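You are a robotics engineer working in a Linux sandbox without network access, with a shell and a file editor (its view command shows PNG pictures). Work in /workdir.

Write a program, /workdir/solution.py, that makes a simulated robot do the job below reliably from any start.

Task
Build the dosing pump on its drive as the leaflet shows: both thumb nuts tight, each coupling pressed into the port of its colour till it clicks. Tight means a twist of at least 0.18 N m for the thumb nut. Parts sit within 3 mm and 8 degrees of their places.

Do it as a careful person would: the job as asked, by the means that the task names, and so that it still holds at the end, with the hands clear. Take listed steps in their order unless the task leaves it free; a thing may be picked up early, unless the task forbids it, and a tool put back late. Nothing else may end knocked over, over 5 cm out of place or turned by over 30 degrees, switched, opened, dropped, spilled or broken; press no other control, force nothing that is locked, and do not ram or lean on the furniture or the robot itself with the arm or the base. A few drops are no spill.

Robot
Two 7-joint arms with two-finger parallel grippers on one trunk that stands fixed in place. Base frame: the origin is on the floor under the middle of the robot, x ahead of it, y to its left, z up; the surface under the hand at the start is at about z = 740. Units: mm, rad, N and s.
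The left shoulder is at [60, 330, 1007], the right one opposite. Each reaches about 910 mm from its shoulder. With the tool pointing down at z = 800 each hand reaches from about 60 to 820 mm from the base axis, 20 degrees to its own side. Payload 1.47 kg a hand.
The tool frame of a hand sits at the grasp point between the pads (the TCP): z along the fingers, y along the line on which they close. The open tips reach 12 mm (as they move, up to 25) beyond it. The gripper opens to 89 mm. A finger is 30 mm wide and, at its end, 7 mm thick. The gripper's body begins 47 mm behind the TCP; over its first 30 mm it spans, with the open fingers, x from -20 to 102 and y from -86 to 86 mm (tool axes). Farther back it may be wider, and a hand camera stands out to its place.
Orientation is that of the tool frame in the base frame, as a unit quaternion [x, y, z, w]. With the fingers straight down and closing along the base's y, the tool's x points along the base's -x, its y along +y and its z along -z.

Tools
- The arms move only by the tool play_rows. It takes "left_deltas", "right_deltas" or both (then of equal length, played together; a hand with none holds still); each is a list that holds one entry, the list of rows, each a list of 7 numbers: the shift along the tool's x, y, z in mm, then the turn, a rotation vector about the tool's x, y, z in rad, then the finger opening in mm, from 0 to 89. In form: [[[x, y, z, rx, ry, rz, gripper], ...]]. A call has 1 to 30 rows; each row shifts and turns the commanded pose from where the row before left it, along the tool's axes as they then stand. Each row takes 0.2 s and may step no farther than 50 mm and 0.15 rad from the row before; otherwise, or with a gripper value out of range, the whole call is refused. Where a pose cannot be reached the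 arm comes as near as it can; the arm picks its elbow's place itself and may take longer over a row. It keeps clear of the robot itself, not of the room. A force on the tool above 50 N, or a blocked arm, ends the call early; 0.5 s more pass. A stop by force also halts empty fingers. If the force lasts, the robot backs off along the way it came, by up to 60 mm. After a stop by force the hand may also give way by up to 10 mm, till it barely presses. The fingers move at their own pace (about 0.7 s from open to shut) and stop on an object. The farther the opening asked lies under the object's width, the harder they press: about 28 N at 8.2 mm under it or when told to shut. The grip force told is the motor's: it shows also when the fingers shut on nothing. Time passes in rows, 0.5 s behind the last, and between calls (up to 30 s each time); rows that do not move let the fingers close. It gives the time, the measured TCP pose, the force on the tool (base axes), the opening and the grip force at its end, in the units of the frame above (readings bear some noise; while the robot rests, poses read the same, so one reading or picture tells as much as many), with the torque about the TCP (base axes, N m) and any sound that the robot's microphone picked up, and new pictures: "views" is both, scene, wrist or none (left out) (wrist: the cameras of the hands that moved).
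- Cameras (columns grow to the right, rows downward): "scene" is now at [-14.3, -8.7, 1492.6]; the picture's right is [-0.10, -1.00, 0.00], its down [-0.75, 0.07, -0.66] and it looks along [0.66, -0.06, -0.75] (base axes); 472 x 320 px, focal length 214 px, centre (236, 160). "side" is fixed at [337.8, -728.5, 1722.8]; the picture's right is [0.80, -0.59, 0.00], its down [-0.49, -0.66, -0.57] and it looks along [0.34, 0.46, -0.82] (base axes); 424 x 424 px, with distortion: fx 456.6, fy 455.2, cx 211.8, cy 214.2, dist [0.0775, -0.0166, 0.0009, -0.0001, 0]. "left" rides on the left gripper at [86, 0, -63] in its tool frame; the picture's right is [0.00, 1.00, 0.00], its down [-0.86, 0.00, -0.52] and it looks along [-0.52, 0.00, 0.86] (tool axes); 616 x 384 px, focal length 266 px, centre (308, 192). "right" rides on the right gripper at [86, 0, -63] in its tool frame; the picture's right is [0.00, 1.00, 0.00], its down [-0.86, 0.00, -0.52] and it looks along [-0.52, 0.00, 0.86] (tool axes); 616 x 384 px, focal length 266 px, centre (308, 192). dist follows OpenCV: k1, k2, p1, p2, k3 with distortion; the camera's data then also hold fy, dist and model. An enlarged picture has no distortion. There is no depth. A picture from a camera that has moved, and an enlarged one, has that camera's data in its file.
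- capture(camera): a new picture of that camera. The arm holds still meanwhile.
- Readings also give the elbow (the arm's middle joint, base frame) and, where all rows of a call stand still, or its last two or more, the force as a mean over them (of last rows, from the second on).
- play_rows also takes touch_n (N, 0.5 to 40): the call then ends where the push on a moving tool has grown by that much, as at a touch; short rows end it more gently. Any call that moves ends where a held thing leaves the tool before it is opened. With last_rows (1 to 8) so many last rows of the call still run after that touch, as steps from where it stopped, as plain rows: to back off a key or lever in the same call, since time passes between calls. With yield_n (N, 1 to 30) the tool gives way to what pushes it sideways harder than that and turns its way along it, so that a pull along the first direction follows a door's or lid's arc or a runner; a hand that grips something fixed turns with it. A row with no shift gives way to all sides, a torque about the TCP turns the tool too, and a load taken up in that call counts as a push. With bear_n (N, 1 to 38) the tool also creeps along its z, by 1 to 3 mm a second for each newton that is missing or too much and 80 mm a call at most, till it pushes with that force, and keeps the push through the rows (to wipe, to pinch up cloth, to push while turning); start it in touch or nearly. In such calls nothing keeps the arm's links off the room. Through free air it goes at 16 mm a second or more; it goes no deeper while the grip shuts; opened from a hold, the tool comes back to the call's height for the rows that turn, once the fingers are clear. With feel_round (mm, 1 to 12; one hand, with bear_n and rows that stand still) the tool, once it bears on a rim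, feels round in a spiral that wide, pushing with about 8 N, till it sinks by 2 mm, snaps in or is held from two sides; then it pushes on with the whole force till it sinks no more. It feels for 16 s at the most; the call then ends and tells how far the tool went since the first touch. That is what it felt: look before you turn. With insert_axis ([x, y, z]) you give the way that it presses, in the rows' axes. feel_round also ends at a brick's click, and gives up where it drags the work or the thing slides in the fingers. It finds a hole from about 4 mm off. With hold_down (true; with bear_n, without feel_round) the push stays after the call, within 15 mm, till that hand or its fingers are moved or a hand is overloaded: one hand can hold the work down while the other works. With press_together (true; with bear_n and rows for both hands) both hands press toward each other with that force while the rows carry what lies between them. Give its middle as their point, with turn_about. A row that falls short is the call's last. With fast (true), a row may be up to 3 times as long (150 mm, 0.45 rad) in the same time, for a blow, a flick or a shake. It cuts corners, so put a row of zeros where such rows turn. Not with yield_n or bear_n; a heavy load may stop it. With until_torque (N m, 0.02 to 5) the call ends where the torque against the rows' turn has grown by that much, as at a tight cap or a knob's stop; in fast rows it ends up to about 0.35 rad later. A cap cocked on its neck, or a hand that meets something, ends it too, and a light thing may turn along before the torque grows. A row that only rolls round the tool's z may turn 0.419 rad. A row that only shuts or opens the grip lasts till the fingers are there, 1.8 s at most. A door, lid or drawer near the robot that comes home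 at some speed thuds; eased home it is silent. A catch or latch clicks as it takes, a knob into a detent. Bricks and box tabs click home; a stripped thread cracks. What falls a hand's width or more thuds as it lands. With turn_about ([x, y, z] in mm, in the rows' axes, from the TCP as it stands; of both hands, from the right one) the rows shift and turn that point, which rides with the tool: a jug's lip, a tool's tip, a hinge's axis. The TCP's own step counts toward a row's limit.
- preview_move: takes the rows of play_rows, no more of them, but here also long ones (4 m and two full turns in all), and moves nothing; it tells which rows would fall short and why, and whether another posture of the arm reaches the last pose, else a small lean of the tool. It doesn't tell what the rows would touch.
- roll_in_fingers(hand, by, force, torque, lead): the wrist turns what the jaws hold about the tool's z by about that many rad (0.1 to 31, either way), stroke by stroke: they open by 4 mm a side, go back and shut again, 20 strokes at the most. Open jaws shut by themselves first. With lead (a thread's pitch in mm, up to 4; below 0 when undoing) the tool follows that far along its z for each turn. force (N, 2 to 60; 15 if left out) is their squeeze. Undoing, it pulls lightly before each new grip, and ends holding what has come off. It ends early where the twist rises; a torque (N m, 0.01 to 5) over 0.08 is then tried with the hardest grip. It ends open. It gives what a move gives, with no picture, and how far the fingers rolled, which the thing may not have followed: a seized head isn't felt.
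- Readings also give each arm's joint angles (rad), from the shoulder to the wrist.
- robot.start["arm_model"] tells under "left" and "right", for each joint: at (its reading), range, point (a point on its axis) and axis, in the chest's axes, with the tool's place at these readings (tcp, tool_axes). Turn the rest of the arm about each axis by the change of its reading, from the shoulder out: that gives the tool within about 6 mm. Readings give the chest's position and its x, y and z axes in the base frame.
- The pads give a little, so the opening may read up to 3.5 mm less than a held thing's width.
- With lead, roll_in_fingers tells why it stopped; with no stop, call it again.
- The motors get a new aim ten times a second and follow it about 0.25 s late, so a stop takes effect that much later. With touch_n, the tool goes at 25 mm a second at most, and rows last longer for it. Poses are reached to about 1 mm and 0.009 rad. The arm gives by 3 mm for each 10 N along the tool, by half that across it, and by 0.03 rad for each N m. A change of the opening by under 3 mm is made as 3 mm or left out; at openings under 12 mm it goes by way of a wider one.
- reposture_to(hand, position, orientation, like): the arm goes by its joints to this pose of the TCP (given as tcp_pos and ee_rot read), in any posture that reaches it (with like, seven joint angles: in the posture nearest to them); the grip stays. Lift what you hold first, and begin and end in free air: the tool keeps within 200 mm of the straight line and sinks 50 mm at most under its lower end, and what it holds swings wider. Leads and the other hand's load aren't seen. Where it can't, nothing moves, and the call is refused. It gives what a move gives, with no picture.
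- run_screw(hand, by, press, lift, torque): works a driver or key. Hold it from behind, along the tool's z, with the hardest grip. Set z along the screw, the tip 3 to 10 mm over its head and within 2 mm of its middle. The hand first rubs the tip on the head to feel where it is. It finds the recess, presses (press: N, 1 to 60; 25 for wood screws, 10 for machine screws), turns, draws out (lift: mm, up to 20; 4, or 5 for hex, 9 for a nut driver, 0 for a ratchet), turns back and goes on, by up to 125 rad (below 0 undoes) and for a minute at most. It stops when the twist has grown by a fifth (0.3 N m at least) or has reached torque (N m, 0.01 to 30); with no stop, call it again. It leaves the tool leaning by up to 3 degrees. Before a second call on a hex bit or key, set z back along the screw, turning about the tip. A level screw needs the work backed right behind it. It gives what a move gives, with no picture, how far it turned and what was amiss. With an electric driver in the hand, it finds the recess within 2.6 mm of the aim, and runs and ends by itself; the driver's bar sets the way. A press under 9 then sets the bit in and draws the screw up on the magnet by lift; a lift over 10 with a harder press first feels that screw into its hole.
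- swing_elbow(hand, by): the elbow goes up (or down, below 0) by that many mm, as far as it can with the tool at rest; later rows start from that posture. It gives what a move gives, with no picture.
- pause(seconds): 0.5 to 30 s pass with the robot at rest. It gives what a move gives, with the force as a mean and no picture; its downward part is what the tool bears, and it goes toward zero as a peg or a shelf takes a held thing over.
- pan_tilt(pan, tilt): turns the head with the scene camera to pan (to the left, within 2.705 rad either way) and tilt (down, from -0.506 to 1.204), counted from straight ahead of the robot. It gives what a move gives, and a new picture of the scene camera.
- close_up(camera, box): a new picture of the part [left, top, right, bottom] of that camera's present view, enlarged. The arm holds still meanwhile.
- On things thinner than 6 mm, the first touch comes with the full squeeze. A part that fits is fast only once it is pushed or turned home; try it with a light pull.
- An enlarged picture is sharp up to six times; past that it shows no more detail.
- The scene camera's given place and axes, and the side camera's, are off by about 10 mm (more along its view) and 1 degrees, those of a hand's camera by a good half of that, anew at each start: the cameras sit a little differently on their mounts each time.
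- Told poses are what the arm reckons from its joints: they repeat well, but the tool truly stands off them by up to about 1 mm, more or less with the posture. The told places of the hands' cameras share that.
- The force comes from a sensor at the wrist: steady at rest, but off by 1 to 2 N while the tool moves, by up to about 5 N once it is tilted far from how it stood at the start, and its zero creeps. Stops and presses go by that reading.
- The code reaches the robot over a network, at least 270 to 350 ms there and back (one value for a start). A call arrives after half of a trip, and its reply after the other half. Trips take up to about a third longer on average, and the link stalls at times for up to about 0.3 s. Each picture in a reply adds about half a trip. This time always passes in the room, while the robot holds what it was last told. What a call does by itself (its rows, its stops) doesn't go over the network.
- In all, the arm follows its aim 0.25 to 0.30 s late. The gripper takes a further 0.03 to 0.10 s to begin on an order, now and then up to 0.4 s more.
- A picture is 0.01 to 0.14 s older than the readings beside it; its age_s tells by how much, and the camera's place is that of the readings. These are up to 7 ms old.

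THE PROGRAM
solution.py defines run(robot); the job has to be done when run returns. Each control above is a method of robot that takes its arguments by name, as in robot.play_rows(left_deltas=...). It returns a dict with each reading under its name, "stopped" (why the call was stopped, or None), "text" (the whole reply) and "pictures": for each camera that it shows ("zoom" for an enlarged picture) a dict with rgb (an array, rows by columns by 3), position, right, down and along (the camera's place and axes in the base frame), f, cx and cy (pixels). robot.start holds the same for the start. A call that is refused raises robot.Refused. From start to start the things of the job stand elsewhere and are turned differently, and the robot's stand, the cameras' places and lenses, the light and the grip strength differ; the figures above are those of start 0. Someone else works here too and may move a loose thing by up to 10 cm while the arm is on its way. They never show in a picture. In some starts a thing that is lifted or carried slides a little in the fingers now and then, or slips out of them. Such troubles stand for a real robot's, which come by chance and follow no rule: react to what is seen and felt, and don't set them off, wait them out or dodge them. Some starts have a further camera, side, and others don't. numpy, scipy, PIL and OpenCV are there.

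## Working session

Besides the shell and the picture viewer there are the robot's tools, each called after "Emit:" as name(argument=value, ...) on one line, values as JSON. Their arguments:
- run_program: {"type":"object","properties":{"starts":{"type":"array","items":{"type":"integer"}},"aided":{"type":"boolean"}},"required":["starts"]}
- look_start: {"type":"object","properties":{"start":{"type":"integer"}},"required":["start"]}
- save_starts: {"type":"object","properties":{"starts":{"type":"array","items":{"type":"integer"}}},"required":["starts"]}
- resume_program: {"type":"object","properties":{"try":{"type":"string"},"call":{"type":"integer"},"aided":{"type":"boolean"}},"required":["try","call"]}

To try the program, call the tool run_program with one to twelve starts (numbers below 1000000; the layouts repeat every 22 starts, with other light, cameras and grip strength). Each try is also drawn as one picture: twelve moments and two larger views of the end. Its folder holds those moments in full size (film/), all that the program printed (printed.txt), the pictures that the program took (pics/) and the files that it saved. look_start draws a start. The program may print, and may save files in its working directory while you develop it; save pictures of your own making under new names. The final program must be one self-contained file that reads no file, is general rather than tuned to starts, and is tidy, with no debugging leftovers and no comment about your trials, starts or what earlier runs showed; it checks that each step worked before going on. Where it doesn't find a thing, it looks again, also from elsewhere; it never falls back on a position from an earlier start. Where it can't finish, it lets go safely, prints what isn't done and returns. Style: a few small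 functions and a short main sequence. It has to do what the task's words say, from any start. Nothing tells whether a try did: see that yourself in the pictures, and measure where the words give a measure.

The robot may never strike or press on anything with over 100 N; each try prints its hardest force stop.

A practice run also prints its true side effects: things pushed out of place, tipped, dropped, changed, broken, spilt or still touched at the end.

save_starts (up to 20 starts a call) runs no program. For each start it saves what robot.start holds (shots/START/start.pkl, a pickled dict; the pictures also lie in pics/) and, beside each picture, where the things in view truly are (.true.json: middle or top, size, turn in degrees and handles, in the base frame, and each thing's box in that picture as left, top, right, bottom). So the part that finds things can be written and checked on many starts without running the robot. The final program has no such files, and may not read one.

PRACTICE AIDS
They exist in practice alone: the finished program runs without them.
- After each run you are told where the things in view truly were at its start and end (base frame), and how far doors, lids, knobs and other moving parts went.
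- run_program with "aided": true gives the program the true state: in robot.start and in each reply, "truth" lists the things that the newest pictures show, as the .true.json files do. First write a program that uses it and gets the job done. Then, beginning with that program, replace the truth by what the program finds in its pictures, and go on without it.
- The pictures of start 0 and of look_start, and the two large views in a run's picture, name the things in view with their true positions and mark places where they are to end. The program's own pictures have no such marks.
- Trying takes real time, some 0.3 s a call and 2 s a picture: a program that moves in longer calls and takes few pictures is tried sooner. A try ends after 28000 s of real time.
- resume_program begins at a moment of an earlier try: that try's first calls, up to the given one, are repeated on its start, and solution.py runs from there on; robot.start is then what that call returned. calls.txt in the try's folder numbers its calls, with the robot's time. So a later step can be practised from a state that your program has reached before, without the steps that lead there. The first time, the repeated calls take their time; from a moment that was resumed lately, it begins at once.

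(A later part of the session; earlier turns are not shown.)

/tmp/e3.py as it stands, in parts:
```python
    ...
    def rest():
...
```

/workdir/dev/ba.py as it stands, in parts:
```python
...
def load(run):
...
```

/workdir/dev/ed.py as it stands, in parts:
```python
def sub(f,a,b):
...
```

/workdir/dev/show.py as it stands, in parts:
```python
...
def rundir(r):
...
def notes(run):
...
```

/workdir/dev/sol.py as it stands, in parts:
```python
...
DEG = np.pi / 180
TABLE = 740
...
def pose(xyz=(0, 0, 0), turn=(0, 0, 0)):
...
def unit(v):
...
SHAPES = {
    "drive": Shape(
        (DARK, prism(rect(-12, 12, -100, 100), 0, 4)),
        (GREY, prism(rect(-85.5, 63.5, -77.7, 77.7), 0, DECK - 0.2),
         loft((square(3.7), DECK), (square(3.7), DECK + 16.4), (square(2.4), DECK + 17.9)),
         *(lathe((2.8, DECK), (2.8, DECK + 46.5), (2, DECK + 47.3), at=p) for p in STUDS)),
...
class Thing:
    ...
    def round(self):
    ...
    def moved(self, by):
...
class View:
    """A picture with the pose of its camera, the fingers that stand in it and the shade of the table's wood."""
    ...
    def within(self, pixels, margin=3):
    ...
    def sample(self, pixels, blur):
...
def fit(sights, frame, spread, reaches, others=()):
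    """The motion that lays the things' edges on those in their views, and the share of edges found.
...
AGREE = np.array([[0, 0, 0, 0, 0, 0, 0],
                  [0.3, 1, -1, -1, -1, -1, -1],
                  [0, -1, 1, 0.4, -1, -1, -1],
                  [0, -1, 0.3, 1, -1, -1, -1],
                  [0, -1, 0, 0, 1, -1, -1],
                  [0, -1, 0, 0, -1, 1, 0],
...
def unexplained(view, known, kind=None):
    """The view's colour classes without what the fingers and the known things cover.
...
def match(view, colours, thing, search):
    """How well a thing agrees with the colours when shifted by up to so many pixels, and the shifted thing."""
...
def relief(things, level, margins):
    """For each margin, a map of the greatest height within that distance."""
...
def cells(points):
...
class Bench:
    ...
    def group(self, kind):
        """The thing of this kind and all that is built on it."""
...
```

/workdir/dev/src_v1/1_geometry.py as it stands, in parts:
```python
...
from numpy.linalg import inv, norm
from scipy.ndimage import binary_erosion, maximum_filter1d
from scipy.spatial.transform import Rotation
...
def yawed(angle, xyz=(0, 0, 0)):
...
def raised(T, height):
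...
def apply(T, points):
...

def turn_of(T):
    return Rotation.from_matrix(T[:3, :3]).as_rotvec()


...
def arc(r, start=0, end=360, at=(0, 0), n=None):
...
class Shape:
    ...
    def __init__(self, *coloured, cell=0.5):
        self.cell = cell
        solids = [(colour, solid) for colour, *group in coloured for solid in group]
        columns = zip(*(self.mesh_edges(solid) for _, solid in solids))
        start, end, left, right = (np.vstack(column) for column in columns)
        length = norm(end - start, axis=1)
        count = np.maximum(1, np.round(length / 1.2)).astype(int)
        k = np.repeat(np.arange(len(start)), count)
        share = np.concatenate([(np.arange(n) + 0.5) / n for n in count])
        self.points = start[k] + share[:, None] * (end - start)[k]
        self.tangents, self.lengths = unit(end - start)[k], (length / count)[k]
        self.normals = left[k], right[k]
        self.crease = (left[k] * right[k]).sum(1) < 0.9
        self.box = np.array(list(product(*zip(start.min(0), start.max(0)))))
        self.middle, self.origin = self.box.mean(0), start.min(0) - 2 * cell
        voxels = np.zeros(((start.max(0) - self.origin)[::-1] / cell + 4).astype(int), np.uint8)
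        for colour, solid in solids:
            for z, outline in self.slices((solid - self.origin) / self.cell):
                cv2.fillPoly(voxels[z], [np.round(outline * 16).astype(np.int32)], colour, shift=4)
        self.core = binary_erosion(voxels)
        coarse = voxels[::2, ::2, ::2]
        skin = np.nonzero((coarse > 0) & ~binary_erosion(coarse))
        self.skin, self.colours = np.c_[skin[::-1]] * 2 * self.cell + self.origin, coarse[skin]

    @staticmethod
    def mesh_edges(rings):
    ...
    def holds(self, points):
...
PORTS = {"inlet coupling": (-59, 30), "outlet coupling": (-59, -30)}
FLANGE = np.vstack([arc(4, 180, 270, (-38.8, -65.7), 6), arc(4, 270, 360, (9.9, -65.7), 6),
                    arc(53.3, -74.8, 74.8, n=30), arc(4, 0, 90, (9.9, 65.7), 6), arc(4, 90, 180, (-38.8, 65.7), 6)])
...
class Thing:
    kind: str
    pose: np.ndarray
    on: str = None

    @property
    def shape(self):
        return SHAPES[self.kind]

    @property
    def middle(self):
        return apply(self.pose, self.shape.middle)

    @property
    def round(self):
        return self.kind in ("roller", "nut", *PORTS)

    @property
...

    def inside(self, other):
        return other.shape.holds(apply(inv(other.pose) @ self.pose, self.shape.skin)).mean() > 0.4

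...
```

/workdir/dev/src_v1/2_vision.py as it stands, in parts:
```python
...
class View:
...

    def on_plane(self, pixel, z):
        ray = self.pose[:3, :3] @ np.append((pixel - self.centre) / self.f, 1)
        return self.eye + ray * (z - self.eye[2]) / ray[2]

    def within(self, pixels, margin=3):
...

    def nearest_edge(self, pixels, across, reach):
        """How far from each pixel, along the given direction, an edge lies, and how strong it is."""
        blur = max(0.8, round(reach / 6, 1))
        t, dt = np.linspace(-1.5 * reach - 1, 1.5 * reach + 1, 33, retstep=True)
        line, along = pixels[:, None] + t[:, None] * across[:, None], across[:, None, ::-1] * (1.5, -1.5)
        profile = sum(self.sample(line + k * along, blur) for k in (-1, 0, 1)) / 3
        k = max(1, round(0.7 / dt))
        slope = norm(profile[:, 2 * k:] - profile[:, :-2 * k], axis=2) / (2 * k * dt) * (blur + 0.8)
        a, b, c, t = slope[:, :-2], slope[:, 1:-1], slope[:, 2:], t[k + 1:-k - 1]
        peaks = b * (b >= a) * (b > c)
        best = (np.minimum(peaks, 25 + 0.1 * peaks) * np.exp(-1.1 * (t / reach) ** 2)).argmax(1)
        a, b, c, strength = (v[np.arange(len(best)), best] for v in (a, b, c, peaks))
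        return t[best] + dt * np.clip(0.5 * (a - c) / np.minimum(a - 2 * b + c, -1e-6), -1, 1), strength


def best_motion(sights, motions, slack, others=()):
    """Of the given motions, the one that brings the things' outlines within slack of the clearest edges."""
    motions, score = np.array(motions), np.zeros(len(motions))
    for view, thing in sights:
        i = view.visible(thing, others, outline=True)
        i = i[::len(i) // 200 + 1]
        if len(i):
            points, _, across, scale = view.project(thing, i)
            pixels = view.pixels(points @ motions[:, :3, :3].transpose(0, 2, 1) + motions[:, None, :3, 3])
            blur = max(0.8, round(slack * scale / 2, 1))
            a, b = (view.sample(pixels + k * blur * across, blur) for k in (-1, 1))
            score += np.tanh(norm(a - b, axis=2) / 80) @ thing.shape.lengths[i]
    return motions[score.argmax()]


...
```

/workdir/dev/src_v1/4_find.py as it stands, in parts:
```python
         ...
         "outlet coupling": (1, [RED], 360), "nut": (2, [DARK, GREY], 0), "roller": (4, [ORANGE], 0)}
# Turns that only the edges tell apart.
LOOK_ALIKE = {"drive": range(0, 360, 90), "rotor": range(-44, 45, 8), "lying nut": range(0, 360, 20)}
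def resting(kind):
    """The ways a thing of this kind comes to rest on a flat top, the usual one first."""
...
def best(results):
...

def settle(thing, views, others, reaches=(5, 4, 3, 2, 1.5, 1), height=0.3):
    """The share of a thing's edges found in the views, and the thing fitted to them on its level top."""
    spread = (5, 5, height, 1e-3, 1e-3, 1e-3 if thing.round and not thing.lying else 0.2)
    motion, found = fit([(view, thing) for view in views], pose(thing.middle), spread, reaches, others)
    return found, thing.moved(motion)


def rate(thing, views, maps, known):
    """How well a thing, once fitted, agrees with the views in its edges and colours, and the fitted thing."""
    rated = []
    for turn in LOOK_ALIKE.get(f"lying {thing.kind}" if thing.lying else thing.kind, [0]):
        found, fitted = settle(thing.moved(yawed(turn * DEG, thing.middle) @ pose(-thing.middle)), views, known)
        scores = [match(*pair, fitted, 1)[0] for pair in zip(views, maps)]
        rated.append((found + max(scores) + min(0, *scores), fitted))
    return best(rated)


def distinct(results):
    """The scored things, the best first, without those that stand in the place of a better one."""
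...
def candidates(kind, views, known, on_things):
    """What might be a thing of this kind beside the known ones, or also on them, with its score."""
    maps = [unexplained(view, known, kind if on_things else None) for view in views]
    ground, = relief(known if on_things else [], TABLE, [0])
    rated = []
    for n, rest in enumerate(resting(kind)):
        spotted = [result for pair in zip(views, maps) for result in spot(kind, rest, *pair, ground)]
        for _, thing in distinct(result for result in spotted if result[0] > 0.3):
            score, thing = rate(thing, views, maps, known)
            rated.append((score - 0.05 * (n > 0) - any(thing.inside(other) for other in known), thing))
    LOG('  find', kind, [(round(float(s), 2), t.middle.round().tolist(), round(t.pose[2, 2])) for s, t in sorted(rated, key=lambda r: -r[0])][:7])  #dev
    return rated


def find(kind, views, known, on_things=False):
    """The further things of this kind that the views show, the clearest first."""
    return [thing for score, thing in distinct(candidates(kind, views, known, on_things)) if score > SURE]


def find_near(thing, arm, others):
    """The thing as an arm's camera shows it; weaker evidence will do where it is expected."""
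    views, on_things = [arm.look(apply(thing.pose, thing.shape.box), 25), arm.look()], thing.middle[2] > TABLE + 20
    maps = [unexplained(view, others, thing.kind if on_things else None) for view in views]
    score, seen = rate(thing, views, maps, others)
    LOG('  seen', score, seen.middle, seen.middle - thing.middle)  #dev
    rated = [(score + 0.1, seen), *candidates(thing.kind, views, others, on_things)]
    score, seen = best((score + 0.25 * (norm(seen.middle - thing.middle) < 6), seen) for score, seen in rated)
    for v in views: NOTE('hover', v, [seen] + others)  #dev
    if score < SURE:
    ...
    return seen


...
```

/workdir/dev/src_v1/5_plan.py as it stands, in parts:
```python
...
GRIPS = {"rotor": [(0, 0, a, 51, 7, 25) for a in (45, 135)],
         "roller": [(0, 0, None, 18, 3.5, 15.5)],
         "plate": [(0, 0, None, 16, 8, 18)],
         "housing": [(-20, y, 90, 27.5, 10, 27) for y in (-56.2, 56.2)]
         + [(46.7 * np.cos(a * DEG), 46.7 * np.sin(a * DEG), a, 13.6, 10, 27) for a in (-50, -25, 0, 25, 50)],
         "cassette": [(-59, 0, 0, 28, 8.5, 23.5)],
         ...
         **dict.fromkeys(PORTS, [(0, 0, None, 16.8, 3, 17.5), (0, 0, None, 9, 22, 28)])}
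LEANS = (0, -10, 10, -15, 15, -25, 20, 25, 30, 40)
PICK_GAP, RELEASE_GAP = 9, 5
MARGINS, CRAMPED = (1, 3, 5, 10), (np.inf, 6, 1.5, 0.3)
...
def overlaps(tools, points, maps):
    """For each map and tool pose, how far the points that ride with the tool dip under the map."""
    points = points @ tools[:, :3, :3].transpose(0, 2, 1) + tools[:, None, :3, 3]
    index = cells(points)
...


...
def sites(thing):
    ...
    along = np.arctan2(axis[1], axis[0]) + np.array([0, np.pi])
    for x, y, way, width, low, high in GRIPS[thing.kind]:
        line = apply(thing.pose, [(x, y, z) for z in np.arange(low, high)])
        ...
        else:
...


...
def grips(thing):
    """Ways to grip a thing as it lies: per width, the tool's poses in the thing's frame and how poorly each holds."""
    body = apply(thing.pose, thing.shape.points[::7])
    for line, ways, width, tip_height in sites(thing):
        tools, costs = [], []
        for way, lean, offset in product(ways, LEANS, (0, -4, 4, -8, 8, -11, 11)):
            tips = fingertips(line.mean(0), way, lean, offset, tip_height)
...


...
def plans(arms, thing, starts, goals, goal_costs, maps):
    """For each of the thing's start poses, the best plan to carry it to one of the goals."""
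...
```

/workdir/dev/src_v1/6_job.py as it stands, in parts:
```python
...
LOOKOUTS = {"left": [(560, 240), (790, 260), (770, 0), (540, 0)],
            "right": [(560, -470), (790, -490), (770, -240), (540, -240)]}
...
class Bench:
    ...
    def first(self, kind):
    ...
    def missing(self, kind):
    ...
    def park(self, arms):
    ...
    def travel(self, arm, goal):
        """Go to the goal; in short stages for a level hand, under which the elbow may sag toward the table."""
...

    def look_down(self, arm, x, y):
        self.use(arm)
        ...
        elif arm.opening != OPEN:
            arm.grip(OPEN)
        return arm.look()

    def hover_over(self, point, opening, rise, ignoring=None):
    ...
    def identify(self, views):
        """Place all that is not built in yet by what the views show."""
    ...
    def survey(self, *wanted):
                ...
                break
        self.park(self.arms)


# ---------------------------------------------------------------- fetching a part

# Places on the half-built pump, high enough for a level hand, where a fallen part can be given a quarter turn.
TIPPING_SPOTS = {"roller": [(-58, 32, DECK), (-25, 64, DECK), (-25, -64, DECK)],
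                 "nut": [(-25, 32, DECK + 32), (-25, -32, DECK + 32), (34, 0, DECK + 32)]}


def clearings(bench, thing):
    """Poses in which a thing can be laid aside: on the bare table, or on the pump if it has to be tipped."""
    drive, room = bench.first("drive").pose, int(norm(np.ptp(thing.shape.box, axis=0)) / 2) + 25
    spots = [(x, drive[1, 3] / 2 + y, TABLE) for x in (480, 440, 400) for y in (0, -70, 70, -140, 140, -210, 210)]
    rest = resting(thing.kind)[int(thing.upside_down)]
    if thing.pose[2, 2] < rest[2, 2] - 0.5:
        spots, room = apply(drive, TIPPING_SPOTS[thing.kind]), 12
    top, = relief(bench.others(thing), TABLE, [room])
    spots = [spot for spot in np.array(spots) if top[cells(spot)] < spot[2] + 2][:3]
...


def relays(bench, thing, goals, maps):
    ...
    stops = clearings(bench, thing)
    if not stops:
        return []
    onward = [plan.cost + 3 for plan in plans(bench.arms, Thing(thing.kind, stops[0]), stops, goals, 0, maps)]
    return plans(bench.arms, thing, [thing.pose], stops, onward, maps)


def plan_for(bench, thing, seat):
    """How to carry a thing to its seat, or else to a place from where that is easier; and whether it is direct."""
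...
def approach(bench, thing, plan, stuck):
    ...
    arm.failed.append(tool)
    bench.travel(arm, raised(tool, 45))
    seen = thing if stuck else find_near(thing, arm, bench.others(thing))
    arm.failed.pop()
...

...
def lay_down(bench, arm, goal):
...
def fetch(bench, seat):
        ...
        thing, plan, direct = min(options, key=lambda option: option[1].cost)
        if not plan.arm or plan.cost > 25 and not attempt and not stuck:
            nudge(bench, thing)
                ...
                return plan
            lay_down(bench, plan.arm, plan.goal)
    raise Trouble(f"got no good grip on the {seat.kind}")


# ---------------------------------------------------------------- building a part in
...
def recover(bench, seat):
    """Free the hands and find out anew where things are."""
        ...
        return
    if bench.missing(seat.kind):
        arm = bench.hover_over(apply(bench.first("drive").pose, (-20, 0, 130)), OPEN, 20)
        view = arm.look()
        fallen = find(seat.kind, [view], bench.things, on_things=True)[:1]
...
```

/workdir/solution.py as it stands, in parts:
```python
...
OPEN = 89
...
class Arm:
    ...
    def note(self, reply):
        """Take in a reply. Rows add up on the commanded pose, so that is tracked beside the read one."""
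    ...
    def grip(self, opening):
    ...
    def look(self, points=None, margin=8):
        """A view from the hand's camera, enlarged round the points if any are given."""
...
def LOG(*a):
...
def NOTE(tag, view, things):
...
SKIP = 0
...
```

View /tmp/s.png

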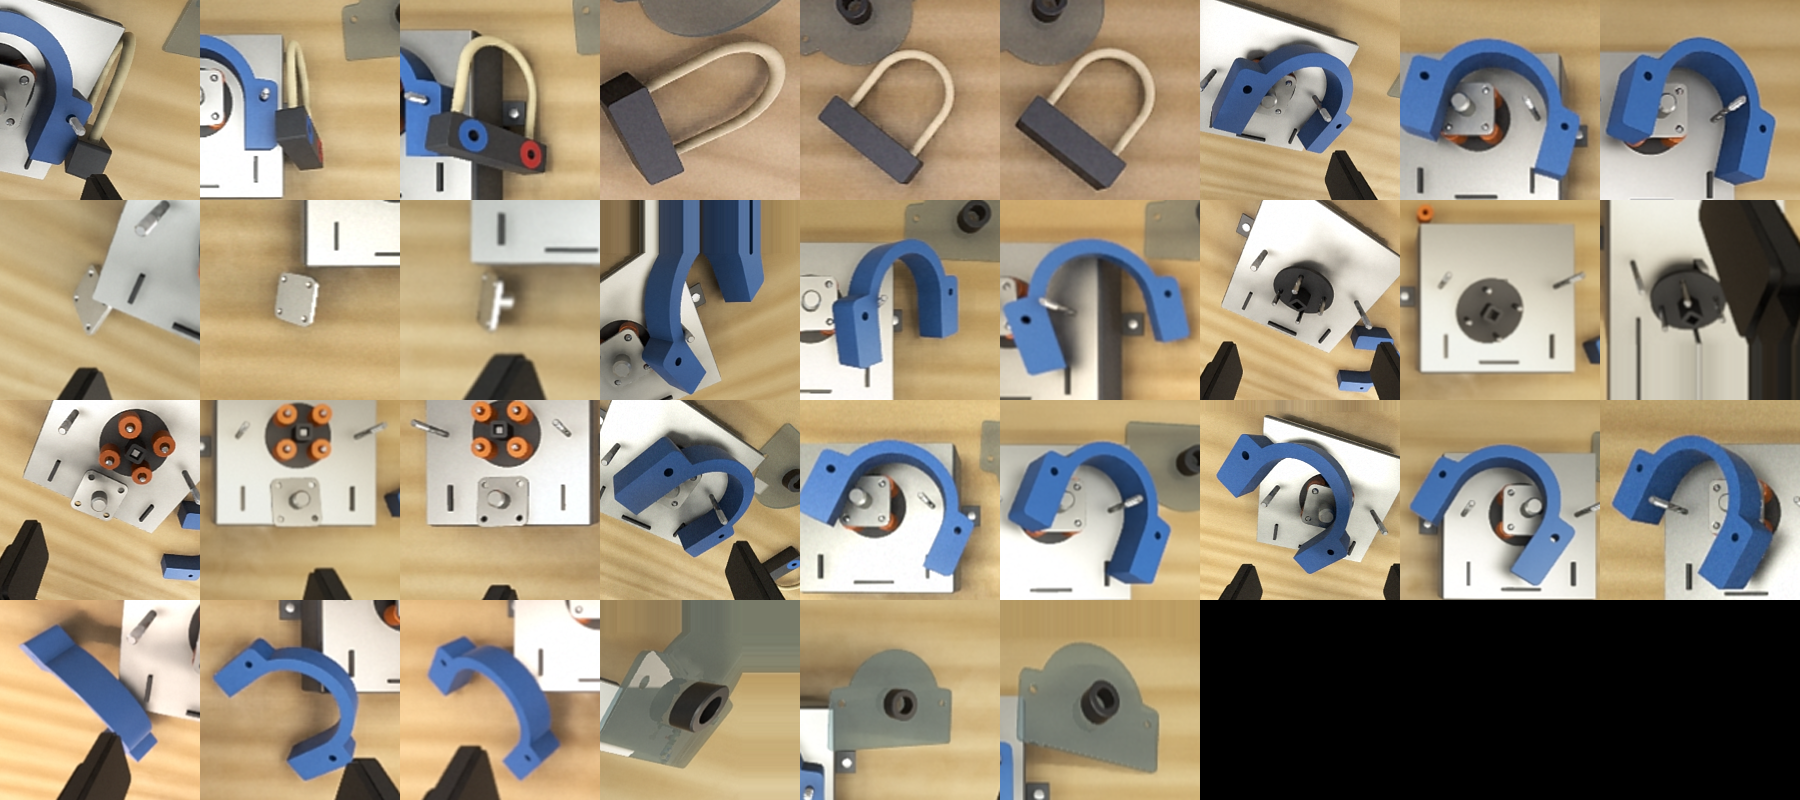

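```bash
cd /workdir/dev && cat > tumble.py <<'E'
from sol import *

def placed(poses, points):
    return points @ poses[:, :3, :3].transpose(0, 2, 1) + poses[:, None, :3, 3]


def likeness(shape, poses, views, maps, ground, slack):
    """For many poses at once, how well a shape agrees with the views in colours and outline, and rests on the ground."""
    skin = np.concatenate([i[::int(len(i) ** 0.5 * len(shape.skin) ** 0.5 / 70) + 1]
                           for i in (np.flatnonzero(shape.colours == c) for c in np.unique(shape.colours))])
    i = np.flatnonzero(shape.crease)
    i = i[np.searchsorted(np.cumsum(shape.lengths[i]), np.linspace(0, shape.lengths[i].sum() - 1, 150))]
    body, score = placed(poses, shape.skin[skin]), 0
    for view, colours in zip(views, maps):
        x, y = np.clip(view.pixels(body).round() + 1, 0, np.add(colours.shape[::-1], 1)).astype(int).T
        score += AGREE[shape.colours[skin], np.pad(colours, 1)[y.T, x.T]].mean(1)
        eyes = placed(inv(poses), view.eye[None])[:, 0]
        a, b = (eyes @ n[i].T > (n[i] * shape.points[i]).sum(1) for n in shape.normals)
        pixels, ahead = (view.pixels(placed(poses, shape.points[i] + k * shape.tangents[i])) for k in (0, 0.1))
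        blur = max(0.8, round(slack * view.f / (view.eye[2] - TABLE) / 2, 1))
        across = unit(ahead - pixels)[..., ::-1] * (blur, -blur)
        contrast = np.tanh(norm(view.sample(pixels + across, blur) - view.sample(pixels - across, blur), axis=2) / CON)
        score += EW * (contrast * (a != b) * view.within(pixels)).sum(1) / ((a != b).sum(1) + 5)
    gaps = body[..., 2] - ground[cells(body)]
    return score / len(views) - 2 * (gaps < -2).mean(1) - np.maximum(gaps.min(1) - 3, 0) / 100
CON,EW=40,1

def tumbled(kind, views, maps, ground, near):
    shape, random = SHAPES[kind], np.random.default_rng(0)
    poses = []
    for (view, colours), colour in product(zip(views, maps), np.unique(shape.colours)):
        pixels = np.argwhere(colours == colour)[:, ::-1]
        spots = view.on_planes(pixels, random.uniform(TABLE, TABLE + 120, (len(pixels), 1)))
        spots = spots[norm((spots - near)[:, :2], axis=1) < 280]
        if len(spots):
            spots = random.choice(spots, 500)
            poses += [pose(a, b) @ pose(-c) for a, b, c in zip(spots, Rotation.random(500, random).as_rotvec(), random.choice(shape.skin[shape.colours == colour], 500))]
    poses = np.array(poses)[:, None]
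    for keep, step in zip(np.geomspace(300, 6, 24).astype(int), np.geomspace(14, 1, 24)):
        scores = likeness(shape, poses.reshape(-1, 4, 4), views, maps, ground, step / 2).reshape(poses.shape[:2])
        kept = np.argsort(-scores.max(1))[:keep]
        poses = poses[kept, scores.argmax(1)[kept]]
        n = 2400 // keep if keep > 40 else 60
        tries = random.normal(size=(n, 6)) * step * np.repeat((1, 2 / norm(shape.box[0] - shape.middle)), 3) * (random.random((n, 6)) < 0.6)
        tries[0] = 0
        poses = poses[:, None] @ np.array([pose(shape.middle + t[:3], t[3:]) @ pose(-shape.middle) for t in tries])
    return [Thing(kind, T) for T in poses[:, 0]], scores.max(1)[kept]

def on_planes(self, pixels, z):
    rays = np.c_[(pixels - self.centre) / self.f, np.ones(len(pixels))] @ self.pose[:3, :3].T
    return self.eye + rays * (z - self.eye[2]) / rays[:, 2:]
View.on_planes = on_planes
E
cat > t_tumble.py <<'E'
import sys,time; from show import *; from tumble import *
cases=pickle.load(open('/tmp/cases.pkl','rb')); ims=[]
sel=[int(a) for a in sys.argv[1].split(',')] if sys.argv[1]!='all' else range(len(cases))
for j in sel:
    C=cases[j]; k=C['kind']; known=C['known']; t=C['truth']
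    if len(C['views'])<7: continue
    t0=time.time(); near=known[0].middle
    views=sorted(C['views'],key=lambda v:norm(v.eye-near-(-60,0,0)))[:4]
    maps=[unexplained(v,known,k) for v in views]; ground,=relief(known,TABLE,[0])
    T,S=tumbled(k,views,maps,ground,near); t1=time.time(); R=[]
    for th,s in zip(T,S):
        m,f=fit([(v,th) for v in views],pose(th.middle),(5,5,5,.2,.2,.2),(4,3,2,1.5,1,1),known); th=th.moved(m)
        sc=[match(*p,th,1)[0] for p in zip(views,maps)]
        R.append((f+np.mean(sc),th,s,f,np.mean(sc)))
    R.sort(key=lambda r:-r[0])
    print(j,C['name'],k,t['tilt'],'%.0f+%.0fs'%(t1-t0,time.time()-t1),' | '.join('%.2f %.2f %.2f d%.0f t%.0f'%(s,f,c,norm(th.middle-t['centre']),np.arccos(th.pose[2,2])/DEG) for _,th,s,f,c in R[:4]),flush=True)
E
export OMP_NUM_THREADS=1; (python3 t_tumble.py 0,1,2,7,8,15,16 > /tmp/a.txt 2>&1 &  python3 t_tumble.py 17,20,22,23,24,25,26 > /tmp/b.txt 2>&1; wait); cat /tmp/a.txt /tmp/b.txt
```

```text
0 100_153 cassette 69 6+1s 1.07 0.53 0.62 d1 t69 | 1.08 0.48 0.61 d1 t68 | 1.01 0.30 0.59 d4 t68 | 0.97 0.28 0.58 d6 t68
1 101_161 cassette 180 7+2s 0.75 0.23 0.54 d6 t173 | 0.75 0.23 0.52 d12 t170 | 0.76 0.21 0.54 d5 t174 | 0.77 0.21 0.54 d4 t174
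2 102_234 cover 0 5+1s 1.15 0.31 0.83 d3 t3 | 1.06 0.19 0.78 d4 t166 | 1.07 0.18 0.79 d3 t161 | 1.07 0.18 0.78 d1 t161
7 103_182 housing 16 5+1s 1.24 0.46 0.77 d3 t16 | 1.25 0.47 0.77 d3 t16 | 1.24 0.47 0.76 d3 t16 | 1.23 0.47 0.76 d3 t164
8 104_188 cover 0 5+1s 1.27 0.38 0.90 d1 t0 | 1.09 0.29 0.89 d2 t1 | 1.09 0.16 0.73 d1 t158 | 1.08 0.16 0.72 d0 t157
15 105_191 plate 134 5+0s 0.67 0.43 0.40 d7 t120 | 0.68 0.42 0.40 d6 t120 | 0.67 0.34 0.39 d7 t120 | 0.67 0.32 0.40 d6 t122
16 106_157 housing 36 5+1s 1.37 0.54 0.87 d2 t144 | 1.36 0.53 0.87 d2 t144 | 1.38 0.54 0.87 d2 t144 | 1.35 0.53 0.87 d2 t36
17 107_39 rotor 24 5+1s 1.14 0.41 0.65 d15 t19 | 1.15 0.38 0.65 d15 t18 | 1.14 0.36 0.66 d14 t17 | 1.14 0.32 0.68 d14 t14
20 107_313 plate 9 5+1s 0.44 0.42 0.12 d2 t2 | 0.39 0.42 0.12 d2 t2 | 0.42 0.42 0.12 d1 t3 | 0.42 0.42 0.12 d2 t2
22 108_175 housing 4 5+1s 0.86 0.42 0.55 d5 t177 | 0.87 0.42 0.55 d4 t177 | 0.87 0.40 0.55 d5 t180 | 0.79 0.38 0.54 d5 t1
23 108_216 housing 16 5+1s 1.04 0.40 0.68 d1 t163 | 1.03 0.39 0.68 d1 t163 | 1.03 0.40 0.68 d2 t163 | 1.04 0.40 0.67 d1 t163
24 108_612 housing 16 5+1s 1.14 0.35 0.71 d1 t164 | 1.15 0.36 0.70 d1 t164 | 1.14 0.34 0.71 d2 t164 | 1.15 0.36 0.69 d1 t164
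25 109_167 housing 42 5+1s 0.98 0.53 0.67 d2 t138 | 0.98 0.53 0.67 d2 t138 | 1.00 0.53 0.66 d2 t138 | 0.99 0.53 0.66 d2 t138
26 110_242 cover 24 6+1s 1.35 0.46 0.87 d2 t24 | 1.34 0.46 0.86 d2 t24 | 1.34 0.46 0.86 d2 t24 | 1.34 0.46 0.86 d2 t24
```

```bash
cd /workdir/dev && PYTHONPATH=. python3 - <<'E'
from ed import sub
sub('1_geometry.py','''def turn_of(T):''','''def apply_each(poses, points):
    return points @ poses[:, :3, :3].transpose(0, 2, 1) + poses[:, None, :3, 3]


def turned_about(point, turn):
    return pose(point, turn) @ pose(-point)


def turn_of(T):''')
sub('1_geometry.py','import binary_erosion, maximum_filter1d','import binary_erosion, maximum_filter1d, sobel')
sub('1_geometry.py','''self.origin, coarse[skin]
''','''self.origin, coarse[skin]
        self.outward = np.transpose([sobel(-1.0 * (coarse > 0), axis, mode="constant")[skin] for axis in (2, 1, 0)])
''')
sub('1_geometry.py','''    def inside(self, other):''','''    @property
    def askew(self):
        return not self.round and self.pose[2, 2] < np.cos(3 * DEG)

    def inside(self, other):''')
sub('2_vision.py','''    def on_plane(self, pixel, z):
        ray = self.pose[:3, :3] @ np.append((pixel - self.centre) / self.f, 1)
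        return self.eye + ray * (z - self.eye[2]) / ray[2]
''','''    def on_plane(self, pixels, z):
        rays = np.insert((pixels - self.centre) / self.f, 2, 1, axis=-1) @ self.pose[:3, :3].T
        return self.eye + rays * (z - self.eye[2]) / rays[..., 2:]
''')
sub('2_vision.py','''    def nearest_edge(self''','''    def contrast(self, pixels, across, slack):
        """How much the picture changes across each pixel, within so many pixels."""
        blur = max(0.8, round(slack / 2, 1))
        return norm(self.sample(pixels + blur * across, blur) - self.sample(pixels - blur * across, blur), axis=2)

    def nearest_edge(self''')
sub('2_vision.py','''            pixels = view.pixels(points @ motions[:, :3, :3].transpose(0, 2, 1) + motions[:, None, :3, 3])
            blur = max(0.8, round(slack * scale / 2, 1))
            a, b = (view.sample(pixels + k * blur * across, blur) for k in (-1, 1))
            score += np.tanh(norm(a - b, axis=2) / 80) @ thing.shape.lengths[i]
''','''            contrast = view.contrast(view.pixels(apply_each(motions, points)), across, slack * scale)
            score += np.tanh(contrast / 80) @ thing.shape.lengths[i]
''')
sub('5_plan.py','points = points @ tools[:, :3, :3].transpose(0, 2, 1) + tools[:, None, :3, 3]','points = apply_each(tools, points)')
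sub('4_find.py','''def settle(thing, views, others, reaches=(5, 4, 3, 2, 1.5, 1), height=0.3):
    """The share of a thing's edges found in the views, and the thing fitted to them on its level top."""
    spread = (5, 5, height, 1e-3, 1e-3, 1e-3 if thing.round and not thing.lying else 0.2)
''','''def likeness(shape, poses, sights, ground, slack):
    """For many poses of a shape, how well it agrees with the views in colours and outline and rests on the ground."""
    groups = [np.flatnonzero(shape.colours == colour) for colour in np.unique(shape.colours)]
    skin = np.concatenate([group[::int((len(group) * len(shape.skin)) ** 0.5 / 120) + 1] for group in groups])
    edges = np.cumsum(shape.lengths * shape.crease)
    edges = np.searchsorted(edges, np.linspace(1, edges[-1] - 1, 150))
    body, score = apply_each(poses, shape.skin[skin]), 0
    for view, colours in sights:
        eyes = apply_each(inv(poses), view.eye[None])[:, 0]
        x, y = np.clip(view.pixels(body) + 1.5, 0, np.add(colours.shape[::-1], 1)).astype(int).transpose(2, 0, 1)
        agreement = AGREE[shape.colours[skin], np.pad(colours, 1)[y, x]]
        score += np.average(agreement, axis=1, weights=(eyes @ shape.outward[skin].T > 0) + 1e-3)
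        a, b = (eyes @ n[edges].T > (n * shape.points)[edges].sum(1) for n in shape.normals)
        pixels, ahead = (view.pixels(apply_each(poses, (shape.points + k * shape.tangents)[edges])) for k in (0, 0.1))
        across = unit(ahead - pixels)[..., ::-1] * (1, -1)
        contrast = view.contrast(pixels, across, slack * view.f / (view.eye[2] - TABLE)) * view.within(pixels)
        score += np.average(np.tanh(contrast / 40), axis=1, weights=(a != b) + 1e-3)
    gaps = body[..., 2] - ground[cells(body)]
    return score / len(sights) - 2 * (gaps < -2).mean(1) - np.maximum(gaps.min(1) - 3, 0) / 100


def guesses(shape, sights, near):
    """Random poses that put some point of a shape on a pixel of its colour, not far from a place."""
    for (view, colours), colour in product(sights, np.unique(shape.colours)):
        pixels = np.argwhere(colours == colour)[:, ::-1]
        spots = view.on_plane(pixels, RANDOM.uniform(TABLE, TABLE + 120, (len(pixels), 1)))
        spots = np.vstack([near, spots[norm((spots - near)[:, :2], axis=1) < 250]])
        points, turns = RANDOM.choice(shape.skin[shape.colours == colour], 600), Rotation.random(600, RANDOM)
        for place, turn, point in zip(RANDOM.choice(spots, 600), turns.as_rotvec(), points):
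            yield pose(place, turn) @ pose(-point)


def tumbled(kind, sights, ground, near):
    """How a large part that fell near a place most likely lies, any way up: the best guesses are varied and culled."""
    shape, sights = SHAPES[kind], sorted(sights, key=lambda sight: norm(sight[0].eye - near + (60, 0, 0)))[:4]
    poses, radius = np.array(list(guesses(shape, sights, near)))[:, None], norm(shape.box[0] - shape.middle)
    for count, step in zip(np.geomspace(300, 4, 28).astype(int), np.geomspace(14, 0.7, 28)):
        scores = likeness(shape, poses.reshape(-1, 4, 4), sights, ground, step / 2).reshape(poses.shape[:2])
        kept = np.argsort(-scores.max(1))[:count]
        steps = RANDOM.normal(0, step, (min(2400 // count, 60), 6))
        steps *= RANDOM.random(steps.shape) < np.linspace(0, 1, len(steps))[:, None] ** 0.5
        poses = poses[kept, scores.argmax(1)[kept], None] @ np.array(
            [pose(step[:3]) @ turned_about(shape.middle, 2 * step[3:] / radius) for step in steps])
    flipped = kind == "housing" and poses[0, 0, 2, 2] < 0
    return Thing(kind, poses[0, 0] @ turned_about(shape.middle, (np.pi * flipped, 0, 0)))


def settle(thing, views, others, reaches=(5, 4, 3, 2, 1.5, 1), level=True):
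    """The share of a thing's edges found in the views, and the thing fitted to them, on a level top or freely."""
    spread = (5, 5, *((0.3, 1e-3, 1e-3) if level else (5, 0.2, 0.2)), 1e-3 if thing.round and not thing.lying else 0.2)
''')
sub('4_find.py','''# Turns that only''','''RANDOM = np.random.default_rng(0)
# Turns that only''')
E
grep -n 'height=' src/*.py | head; ./build.sh; cat > t_tumble.py <<'E'
import sys,time; from show import *
cases=pickle.load(open('/tmp/cases.pkl','rb')); ims=[]
sel=[int(a) for a in sys.argv[1].split(',')] if sys.argv[1]!='all' else range(len(cases))
for j in sel:
    C=cases[j]; k=C['kind']; known=C['known']; t=C['truth']
    if len(C['views'])<7: continue
    t0=time.time(); near=known[0].middle; views=C['views']
    maps=[unexplained(v,known,k) for v in views]; ground,=relief(known,TABLE,[0]); R=[]
    for _ in range(5):
        th=tumbled(k,zip(views,maps),ground,near)
        f,th=settle(th,views,known,level=False)
        sc=[match(*p,th,1)[0] for p in zip(views,maps)]
        R.append((th,f,max(sc),min(0,*sc)))
    print(j,C['name'],k,t['tilt'],'%.0fs'%((time.time()-t0)/5),' | '.join('%.2f %.2f %.1f d%.0f t%.0f'%(f,c,m,norm(th.middle-t['centre']),np.arccos(th.pose[2,2])/DEG) for th,f,c,m in R),flush=True)
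E
export OMP_NUM_THREADS=1; (python3 t_tumble.py 0,1,2,7,8,15,16 > /tmp/a.txt 2>&1 &  python3 t_tumble.py 17,20,22,23,24,25,26 > /tmp/b.txt 2>&1; wait); cat /tmp/a.txt /tmp/b.txt
```

```text
src/6_job.py:309:    def goals(self, bench, height=0):
1621 ../solution.py
0 100_153 cassette 69 8s 0.46 0.72 0.0 d0 t69 | 0.46 0.69 0.0 d0 t69 | 0.46 0.71 0.0 d0 t69 | 0.44 0.74 0.0 d1 t69 | 0.46 0.74 0.0 d0 t69
1 101_161 cassette 180 9s 0.21 0.63 0.0 d5 t173 | 0.26 0.65 0.0 d2 t177 | 0.30 0.62 0.0 d3 t178 | 0.25 0.62 0.0 d3 t178 | 0.25 0.63 0.0 d2 t177
2 102_234 cover 0 7s 0.28 0.92 0.0 d2 t3 | 0.28 0.90 0.0 d2 t2 | 0.28 0.90 0.0 d2 t2 | 0.28 0.92 0.0 d2 t2 | 0.28 0.91 0.0 d2 t3
7 103_182 housing 16 6s 0.43 0.95 0.0 d3 t16 | 0.43 0.94 0.0 d3 t16 | 0.43 0.95 0.0 d3 t16 | 0.43 0.95 0.0 d3 t16 | 0.43 0.95 0.0 d3 t16
8 104_188 cover 0 7s 0.41 0.96 0.0 d2 t0 | 0.41 0.97 0.0 d2 t0 | 0.41 0.97 0.0 d2 t0 | 0.41 0.95 0.0 d2 t0 | 0.41 0.97 0.0 d2 t0
15 105_191 plate 134 6s 0.25 0.76 0.0 d7 t121 | 0.29 0.77 0.0 d8 t120 | 0.28 0.78 0.0 d8 t120 | 0.25 0.77 0.0 d8 t121 | 0.26 0.85 0.0 d14 t61
16 106_157 housing 36 6s 0.43 0.92 0.0 d2 t35 | 0.43 0.93 0.0 d2 t35 | 0.42 0.92 0.0 d2 t35 | 0.43 0.93 0.0 d2 t35 | 0.42 0.92 0.0 d2 t35
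17 107_39 rotor 24 6s 0.34 0.79 0.0 d15 t20 | 0.26 0.79 0.0 d15 t20 | 0.27 0.79 0.0 d15 t20 | 0.42 0.82 0.0 d15 t19 | 0.23 0.82 0.0 d14 t11
20 107_313 plate 9 6s 0.14 0.25 -0.0 d26 t99 | 0.12 0.23 0.0 d27 t97 | 0.14 0.23 0.0 d26 t97 | 0.38 0.20 0.0 d2 t3 | 0.39 0.20 0.0 d2 t3
22 108_175 housing 4 6s 0.36 0.88 0.0 d3 t2 | 0.33 0.85 0.0 d3 t1 | 0.33 0.87 0.0 d3 t1 | 0.33 0.82 0.0 d3 t1 | 0.33 0.83 0.0 d4 t1
23 108_216 housing 16 7s 0.41 0.88 0.0 d1 t17 | 0.41 0.86 0.0 d1 t17 | 0.40 0.88 0.0 d1 t17 | 0.40 0.88 0.0 d1 t17 | 0.40 0.88 0.0 d1 t17
24 108_612 housing 16 6s 0.37 0.90 0.0 d3 t15 | 0.36 0.90 0.0 d2 t15 | 0.37 0.88 0.0 d3 t15 | 0.36 0.90 0.0 d3 t15 | 0.37 0.88 0.0 d3 t15
25 109_167 housing 42 6s 0.52 0.88 0.0 d2 t42 | 0.52 0.90 0.0 d2 t42 | 0.52 0.89 0.0 d2 t42 | 0.52 0.88 0.0 d2 t42 | 0.52 0.89 0.0 d2 t42
26 110_242 cover 24 7s 0.46 0.91 0.0 d2 t24 | 0.46 0.90 0.0 d2 t24 | 0.46 0.91 0.0 d2 t24 | 0.46 0.91 0.0 d2 t24 | 0.46 0.90 0.0 d2 t24
```

```bash
cd /workdir/dev && PYTHONPATH=. python3 - <<'E'
from ed import sub
s=open('src/4_find.py').read()
a=s.index('def guesses'); b=s.index('def tumbled')
s=s[:a]+'''def guesses(shape, sights, near, n=400):
    """Random poses, many of them fairly level, that put a point of a shape on a pixel of its colour near a place."""
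    for (view, left_over), colour in product(sights, np.unique(shape.colours)):
        for pixels in (np.argwhere(colours == colour)[:, ::-1] for colours in (left_over, view.colours)):
            spots = view.on_plane(pixels, RANDOM.uniform(TABLE, TABLE + 120, (len(pixels), 1)))
            spots = RANDOM.choice(np.vstack([near, spots[norm((spots - near)[:, :2], axis=1) < 250]]), n)
            turns = Rotation.from_quat(RANDOM.normal(0, RANDOM.lognormal((0, 0.7), 1, (n, 2)).repeat(2, 1)))
            points = RANDOM.choice(shape.skin[shape.colours == colour], n)
            yield from map(pose, spots - turns.apply(points), turns.as_rotvec())


'''+s[b:]
open('src/4_find.py','w').write(s)
sub('4_find.py','''def rate(thing, views, maps, known):
    """How well a thing, once fitted, agrees with the views in its edges and colours, and the fitted thing."""
    rated = []
    for turn in LOOK_ALIKE.get(f"lying {thing.kind}" if thing.lying else thing.kind, [0]):
        found, fitted = settle(thing.moved(yawed(turn * DEG, thing.middle) @ pose(-thing.middle)), views, known)
''','''def rate(thing, views, maps, known, level=True):
    """How well a thing, once fitted, agrees with the views in its edges and colours, and the fitted thing."""
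    rated, axis = [], np.eye(3)[2] if level else thing.pose[:3, 2]
    for turn in LOOK_ALIKE.get(f"lying {thing.kind}" if thing.lying and level else thing.kind, [0]):
        found, fitted = settle(thing.moved(turned_about(thing.middle, axis * turn * DEG)), views, known, level=level)
''')
sub('4_find.py','''            rated.append((score - 0.05 * (n > 0) - any(thing.inside(other) for other in known), thing))
    return rated
''','''            rated.append((score - 0.05 * (n > 0) - any(thing.inside(other) for other in known), thing))
    return rated


def find_fallen(kind, views, known, near):
    """A large part that fell, as it most likely lies: level, or else any way up on or against the known things."""
    maps, (ground,) = [unexplained(view, known, kind) for view in views], relief(known, TABLE, [0])
    free = [rate(tumbled(kind, zip(views, maps), ground, near), views, maps, known, level=False) for _ in range(3)]
    return best(candidates(kind, views, known, True) + [(score - 0.05, thing) for score, thing in free])[1]
'''.replace('''    return best(cand''','''    LOG('  fallen', kind, [(round(float(s), 2), t.middle.round().tolist(), round(np.arccos(min(1, t.pose[2, 2])) / DEG)) for s, t in free + distinct(candidates(kind, views, known, True))[:2]])  #dev
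    return best(cand'''))
sub('4_find.py','''    views, on_things = [arm.look(apply(thing.pose, thing.shape.box), 25), arm.look()], thing.middle[2] > TABLE + 20
    maps = [unexplained(view, others, thing.kind if on_things else None) for view in views]
    score, seen = rate(thing, views, maps, others)
''','''    views = [arm.look(apply(thing.pose, thing.shape.box), 25), arm.look()]
    on_things = thing.askew or thing.middle[2] > TABLE + 20
    maps = [unexplained(view, others, thing.kind if on_things else None) for view in views]
    score, seen = rate(thing, views, maps, others, level=thing.round or not on_things)
''')
sub('5_plan.py','''    """Ways to grip a thing as it lies: per width, the tool's poses in the thing's frame and how poorly each holds."""
''','''    """Ways to grip a thing as it lies: per width, the tool's poses in the thing's frame and how poorly each holds."""
    leans = LEANS + (STEEP_LEANS if thing.overturned else ())
    thing = thing if thing.round else Thing(thing.kind, pose(turn=(np.pi * thing.overturned, 0, 0)))
''')
sub('5_plan.py','product(ways, LEANS, (0,','product(ways, leans, (0,')
sub('5_plan.py','''LEANS = (0, -10, 10, -15, 15, -25, 20, 25, 30, 40)
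''','''# The same for large parts that lie on their face.
RIM_GRIPS = {"rotor": [(0, 0, None, 64, -3, 14)],
             "plate": [(x, y, 90 * (y == 0), 47, 0, 12) for x, y in ((10, 0), (-10, 0), (0, 10), (0, -10))],
             "cassette": [(-59, y, 0, 28, 0, depth) for y in (-52, -48, 48, 52) for depth in (13, 17, 21)],
             "cover": [(-14.5, y, 0, 57, 0, 12) for y in (-68, -63, 63, 68)]}
LEANS, STEEP_LEANS = (0, -10, 10, -15, 15, -25, 20, 25, 30, 40), (-40, -55, 50, 55, 60, -70, 70, -85, 85)
''')
sub('5_plan.py','in GRIPS[thing.kind]:','in (RIM_GRIPS if thing.overturned else GRIPS)[thing.kind]:')
sub('1_geometry.py','''    def inside(self, other):''','''    @property
    def overturned(self):
        return not self.round and self.pose[2, 2] < -0.25

    def inside(self, other):''')
sub('6_job.py','''    def look_down(self, arm, x, y):''','''    def look_down(self, arm, x, y, points=None):''')
sub('6_job.py','''            arm.grip(OPEN)
        return arm.look()
''','''            arm.grip(OPEN)
        return arm.look(points)
''')
sub('6_job.py','''                break
        self.park(self.arms)
''','''                break
        self.park(self.arms)

    def search(self, kind):
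        """Look over the table for a large part that fell, then work out from enlarged views how it lies."""
        lookouts = [(arm, place) for arm in self.arms for place in LOOKOUTS[arm.name]]
        views = [self.look_down(arm, *place) for arm, place in lookouts]
        self.identify(views)
        self.things = [thing for thing in self.things if thing.kind != kind]
        rough = find_fallen(kind, views, self.things, self.first("drive").middle)
        for v in views: NOTE('survey', v, self.things + [rough])  #dev
        around = rough.middle + np.outer((-1, 1), (1, 1, 0)) * (norm(rough.shape.box[0] - rough.shape.middle) + 20)
        nearest = np.argsort([norm(view.eye - rough.middle + (60, 0, 0)) for view in views])[:3]
        views = [self.look_down(lookouts[i][0], *lookouts[i][1], around) for i in sorted(nearest, reverse=True)]
        self.things.append(find_fallen(kind, views, self.things, rough.middle))
        for v in views: NOTE('study', v, self.things)  #dev
        self.park(self.arms)
''')
sub('6_job.py','''    rest = resting(thing.kind)[int(thing.upside_down)]
    if thing.pose[2, 2] < rest[2, 2] - 0.5:''','''    rest = resting(thing.kind)[int(thing.round and thing.upside_down)]
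    if thing.round and thing.pose[2, 2] < rest[2, 2] - 0.5:''')
sub('6_job.py','''    if not stops:
        return []
''','''    if not stops:
        return []
    if thing.overturned:
        tips = [turned_about(thing.shape.middle, (*axis, 0)) for tilt in (40, 65, 110) for axis in arc(tilt * DEG, n=4)]
        stops = np.array([stop @ raised(T, -apply(T, thing.shape.points)[:, 2].min()) for stop in stops for T in tips])
        return plans(bench.arms, thing, [thing.pose], stops, 10 * (1 - stops[:, 2, 2]) ** 2, maps)
''')
sub('6_job.py','''    bench.travel(arm, raised(tool, 45))
    seen =''','''    bench.travel(arm, tool @ pose((0, 0, -45)) if thing.askew else raised(tool, 45))
    seen =''')
sub('6_job.py','''        if not plan.arm or plan.cost > 25 and not attempt and not stuck:''','''        if not plan.arm or plan.cost > 25 and not (attempt or stuck or thing.askew):''')
sub('6_job.py','''            lay_down(bench, plan.arm, plan.goal)
''','''            lay_down(bench, plan.arm, plan.goal)
            if thing.askew:
                bench.search(thing.kind)
''')
sub('6_job.py','''        return
    if bench.missing(seat.kind):
        arm = bench.hover''','''        return
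    if seat.kind not in ROUND:
        bench.search(seat.kind)
        return
    if bench.missing(seat.kind):
        arm = bench.hover''')
sub('1_geometry.py','''return self.kind in ("roller", "nut", *PORTS)''','''return self.kind in ROUND''')
sub('1_geometry.py','''FLANGE = np''','''ROUND = ("roller", "nut", *PORTS)
FLANGE = np''')
E
./build.sh
cat > resume_at.py <<'E'
"""resume_at.py run call nsteps [extra]: builds solution.py that recovers from the trouble at that call"""
import sys,base64,subprocess
from show import *
run=rundir(sys.argv[1]); L,N,M=notes(run); c=int(sys.argv[2])
ms=[m for m in M if m['call']<=c]; m=dict(ms[-1] if ms else M[0]); m['step']=ms[-1]['step'] if ms else -1
n=next(n for n in N if n['tag']=='trouble' and n['call']>=c); m['things']=n['things']; m['busy']=[L[n['call']][1]['camera']]
open('/tmp/res.py','w').write('\nRESUME = %r\n'%base64.b64encode(pickle.dumps(m))+'''
_b0, _l0, _f0 = build, leaflet, [1]
def leaflet(): return _l0()[:SKIP + %s]
def build(bench, seat):
    if _f0 and _f0.pop():
        r = bench.arms[0].robot.pause(seconds=0.5)
        for a in bench.arms: a.note(r); a.aim = a.at; a.opening = a.width
        recover(bench, seat)
    _b0(bench, seat)
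'''%sys.argv[3])
subprocess.run(['/workdir/dev/build.sh','/tmp/res.py',*sys.argv[4:]]); print(run,n['call'])
E
OMP_NUM_THREADS=1 python3 resume_at.py 57_100 153 1
```

```text
1621 ../solution.py
1632 ../solution.py
057_start100 154Traceback (most recent call last):
  File "<stdin>", line 28, in <module>
  File "/workdir/dev/ed.py", line 2, in sub
    p='/workdir/dev/src/'+f; s=open(p).read(); assert s.count(a)==1,(f,a,s.count(a)); open(p,'w').write(s.replace(a,b))
                                                      ^^^^^^^^^^^^^
AssertionError: ('4_find.py', '            rated.append((score - 0.05 * (n > 0) - any(thing.inside(other) for other in known), thing))\n    return rated\n', 0)
```

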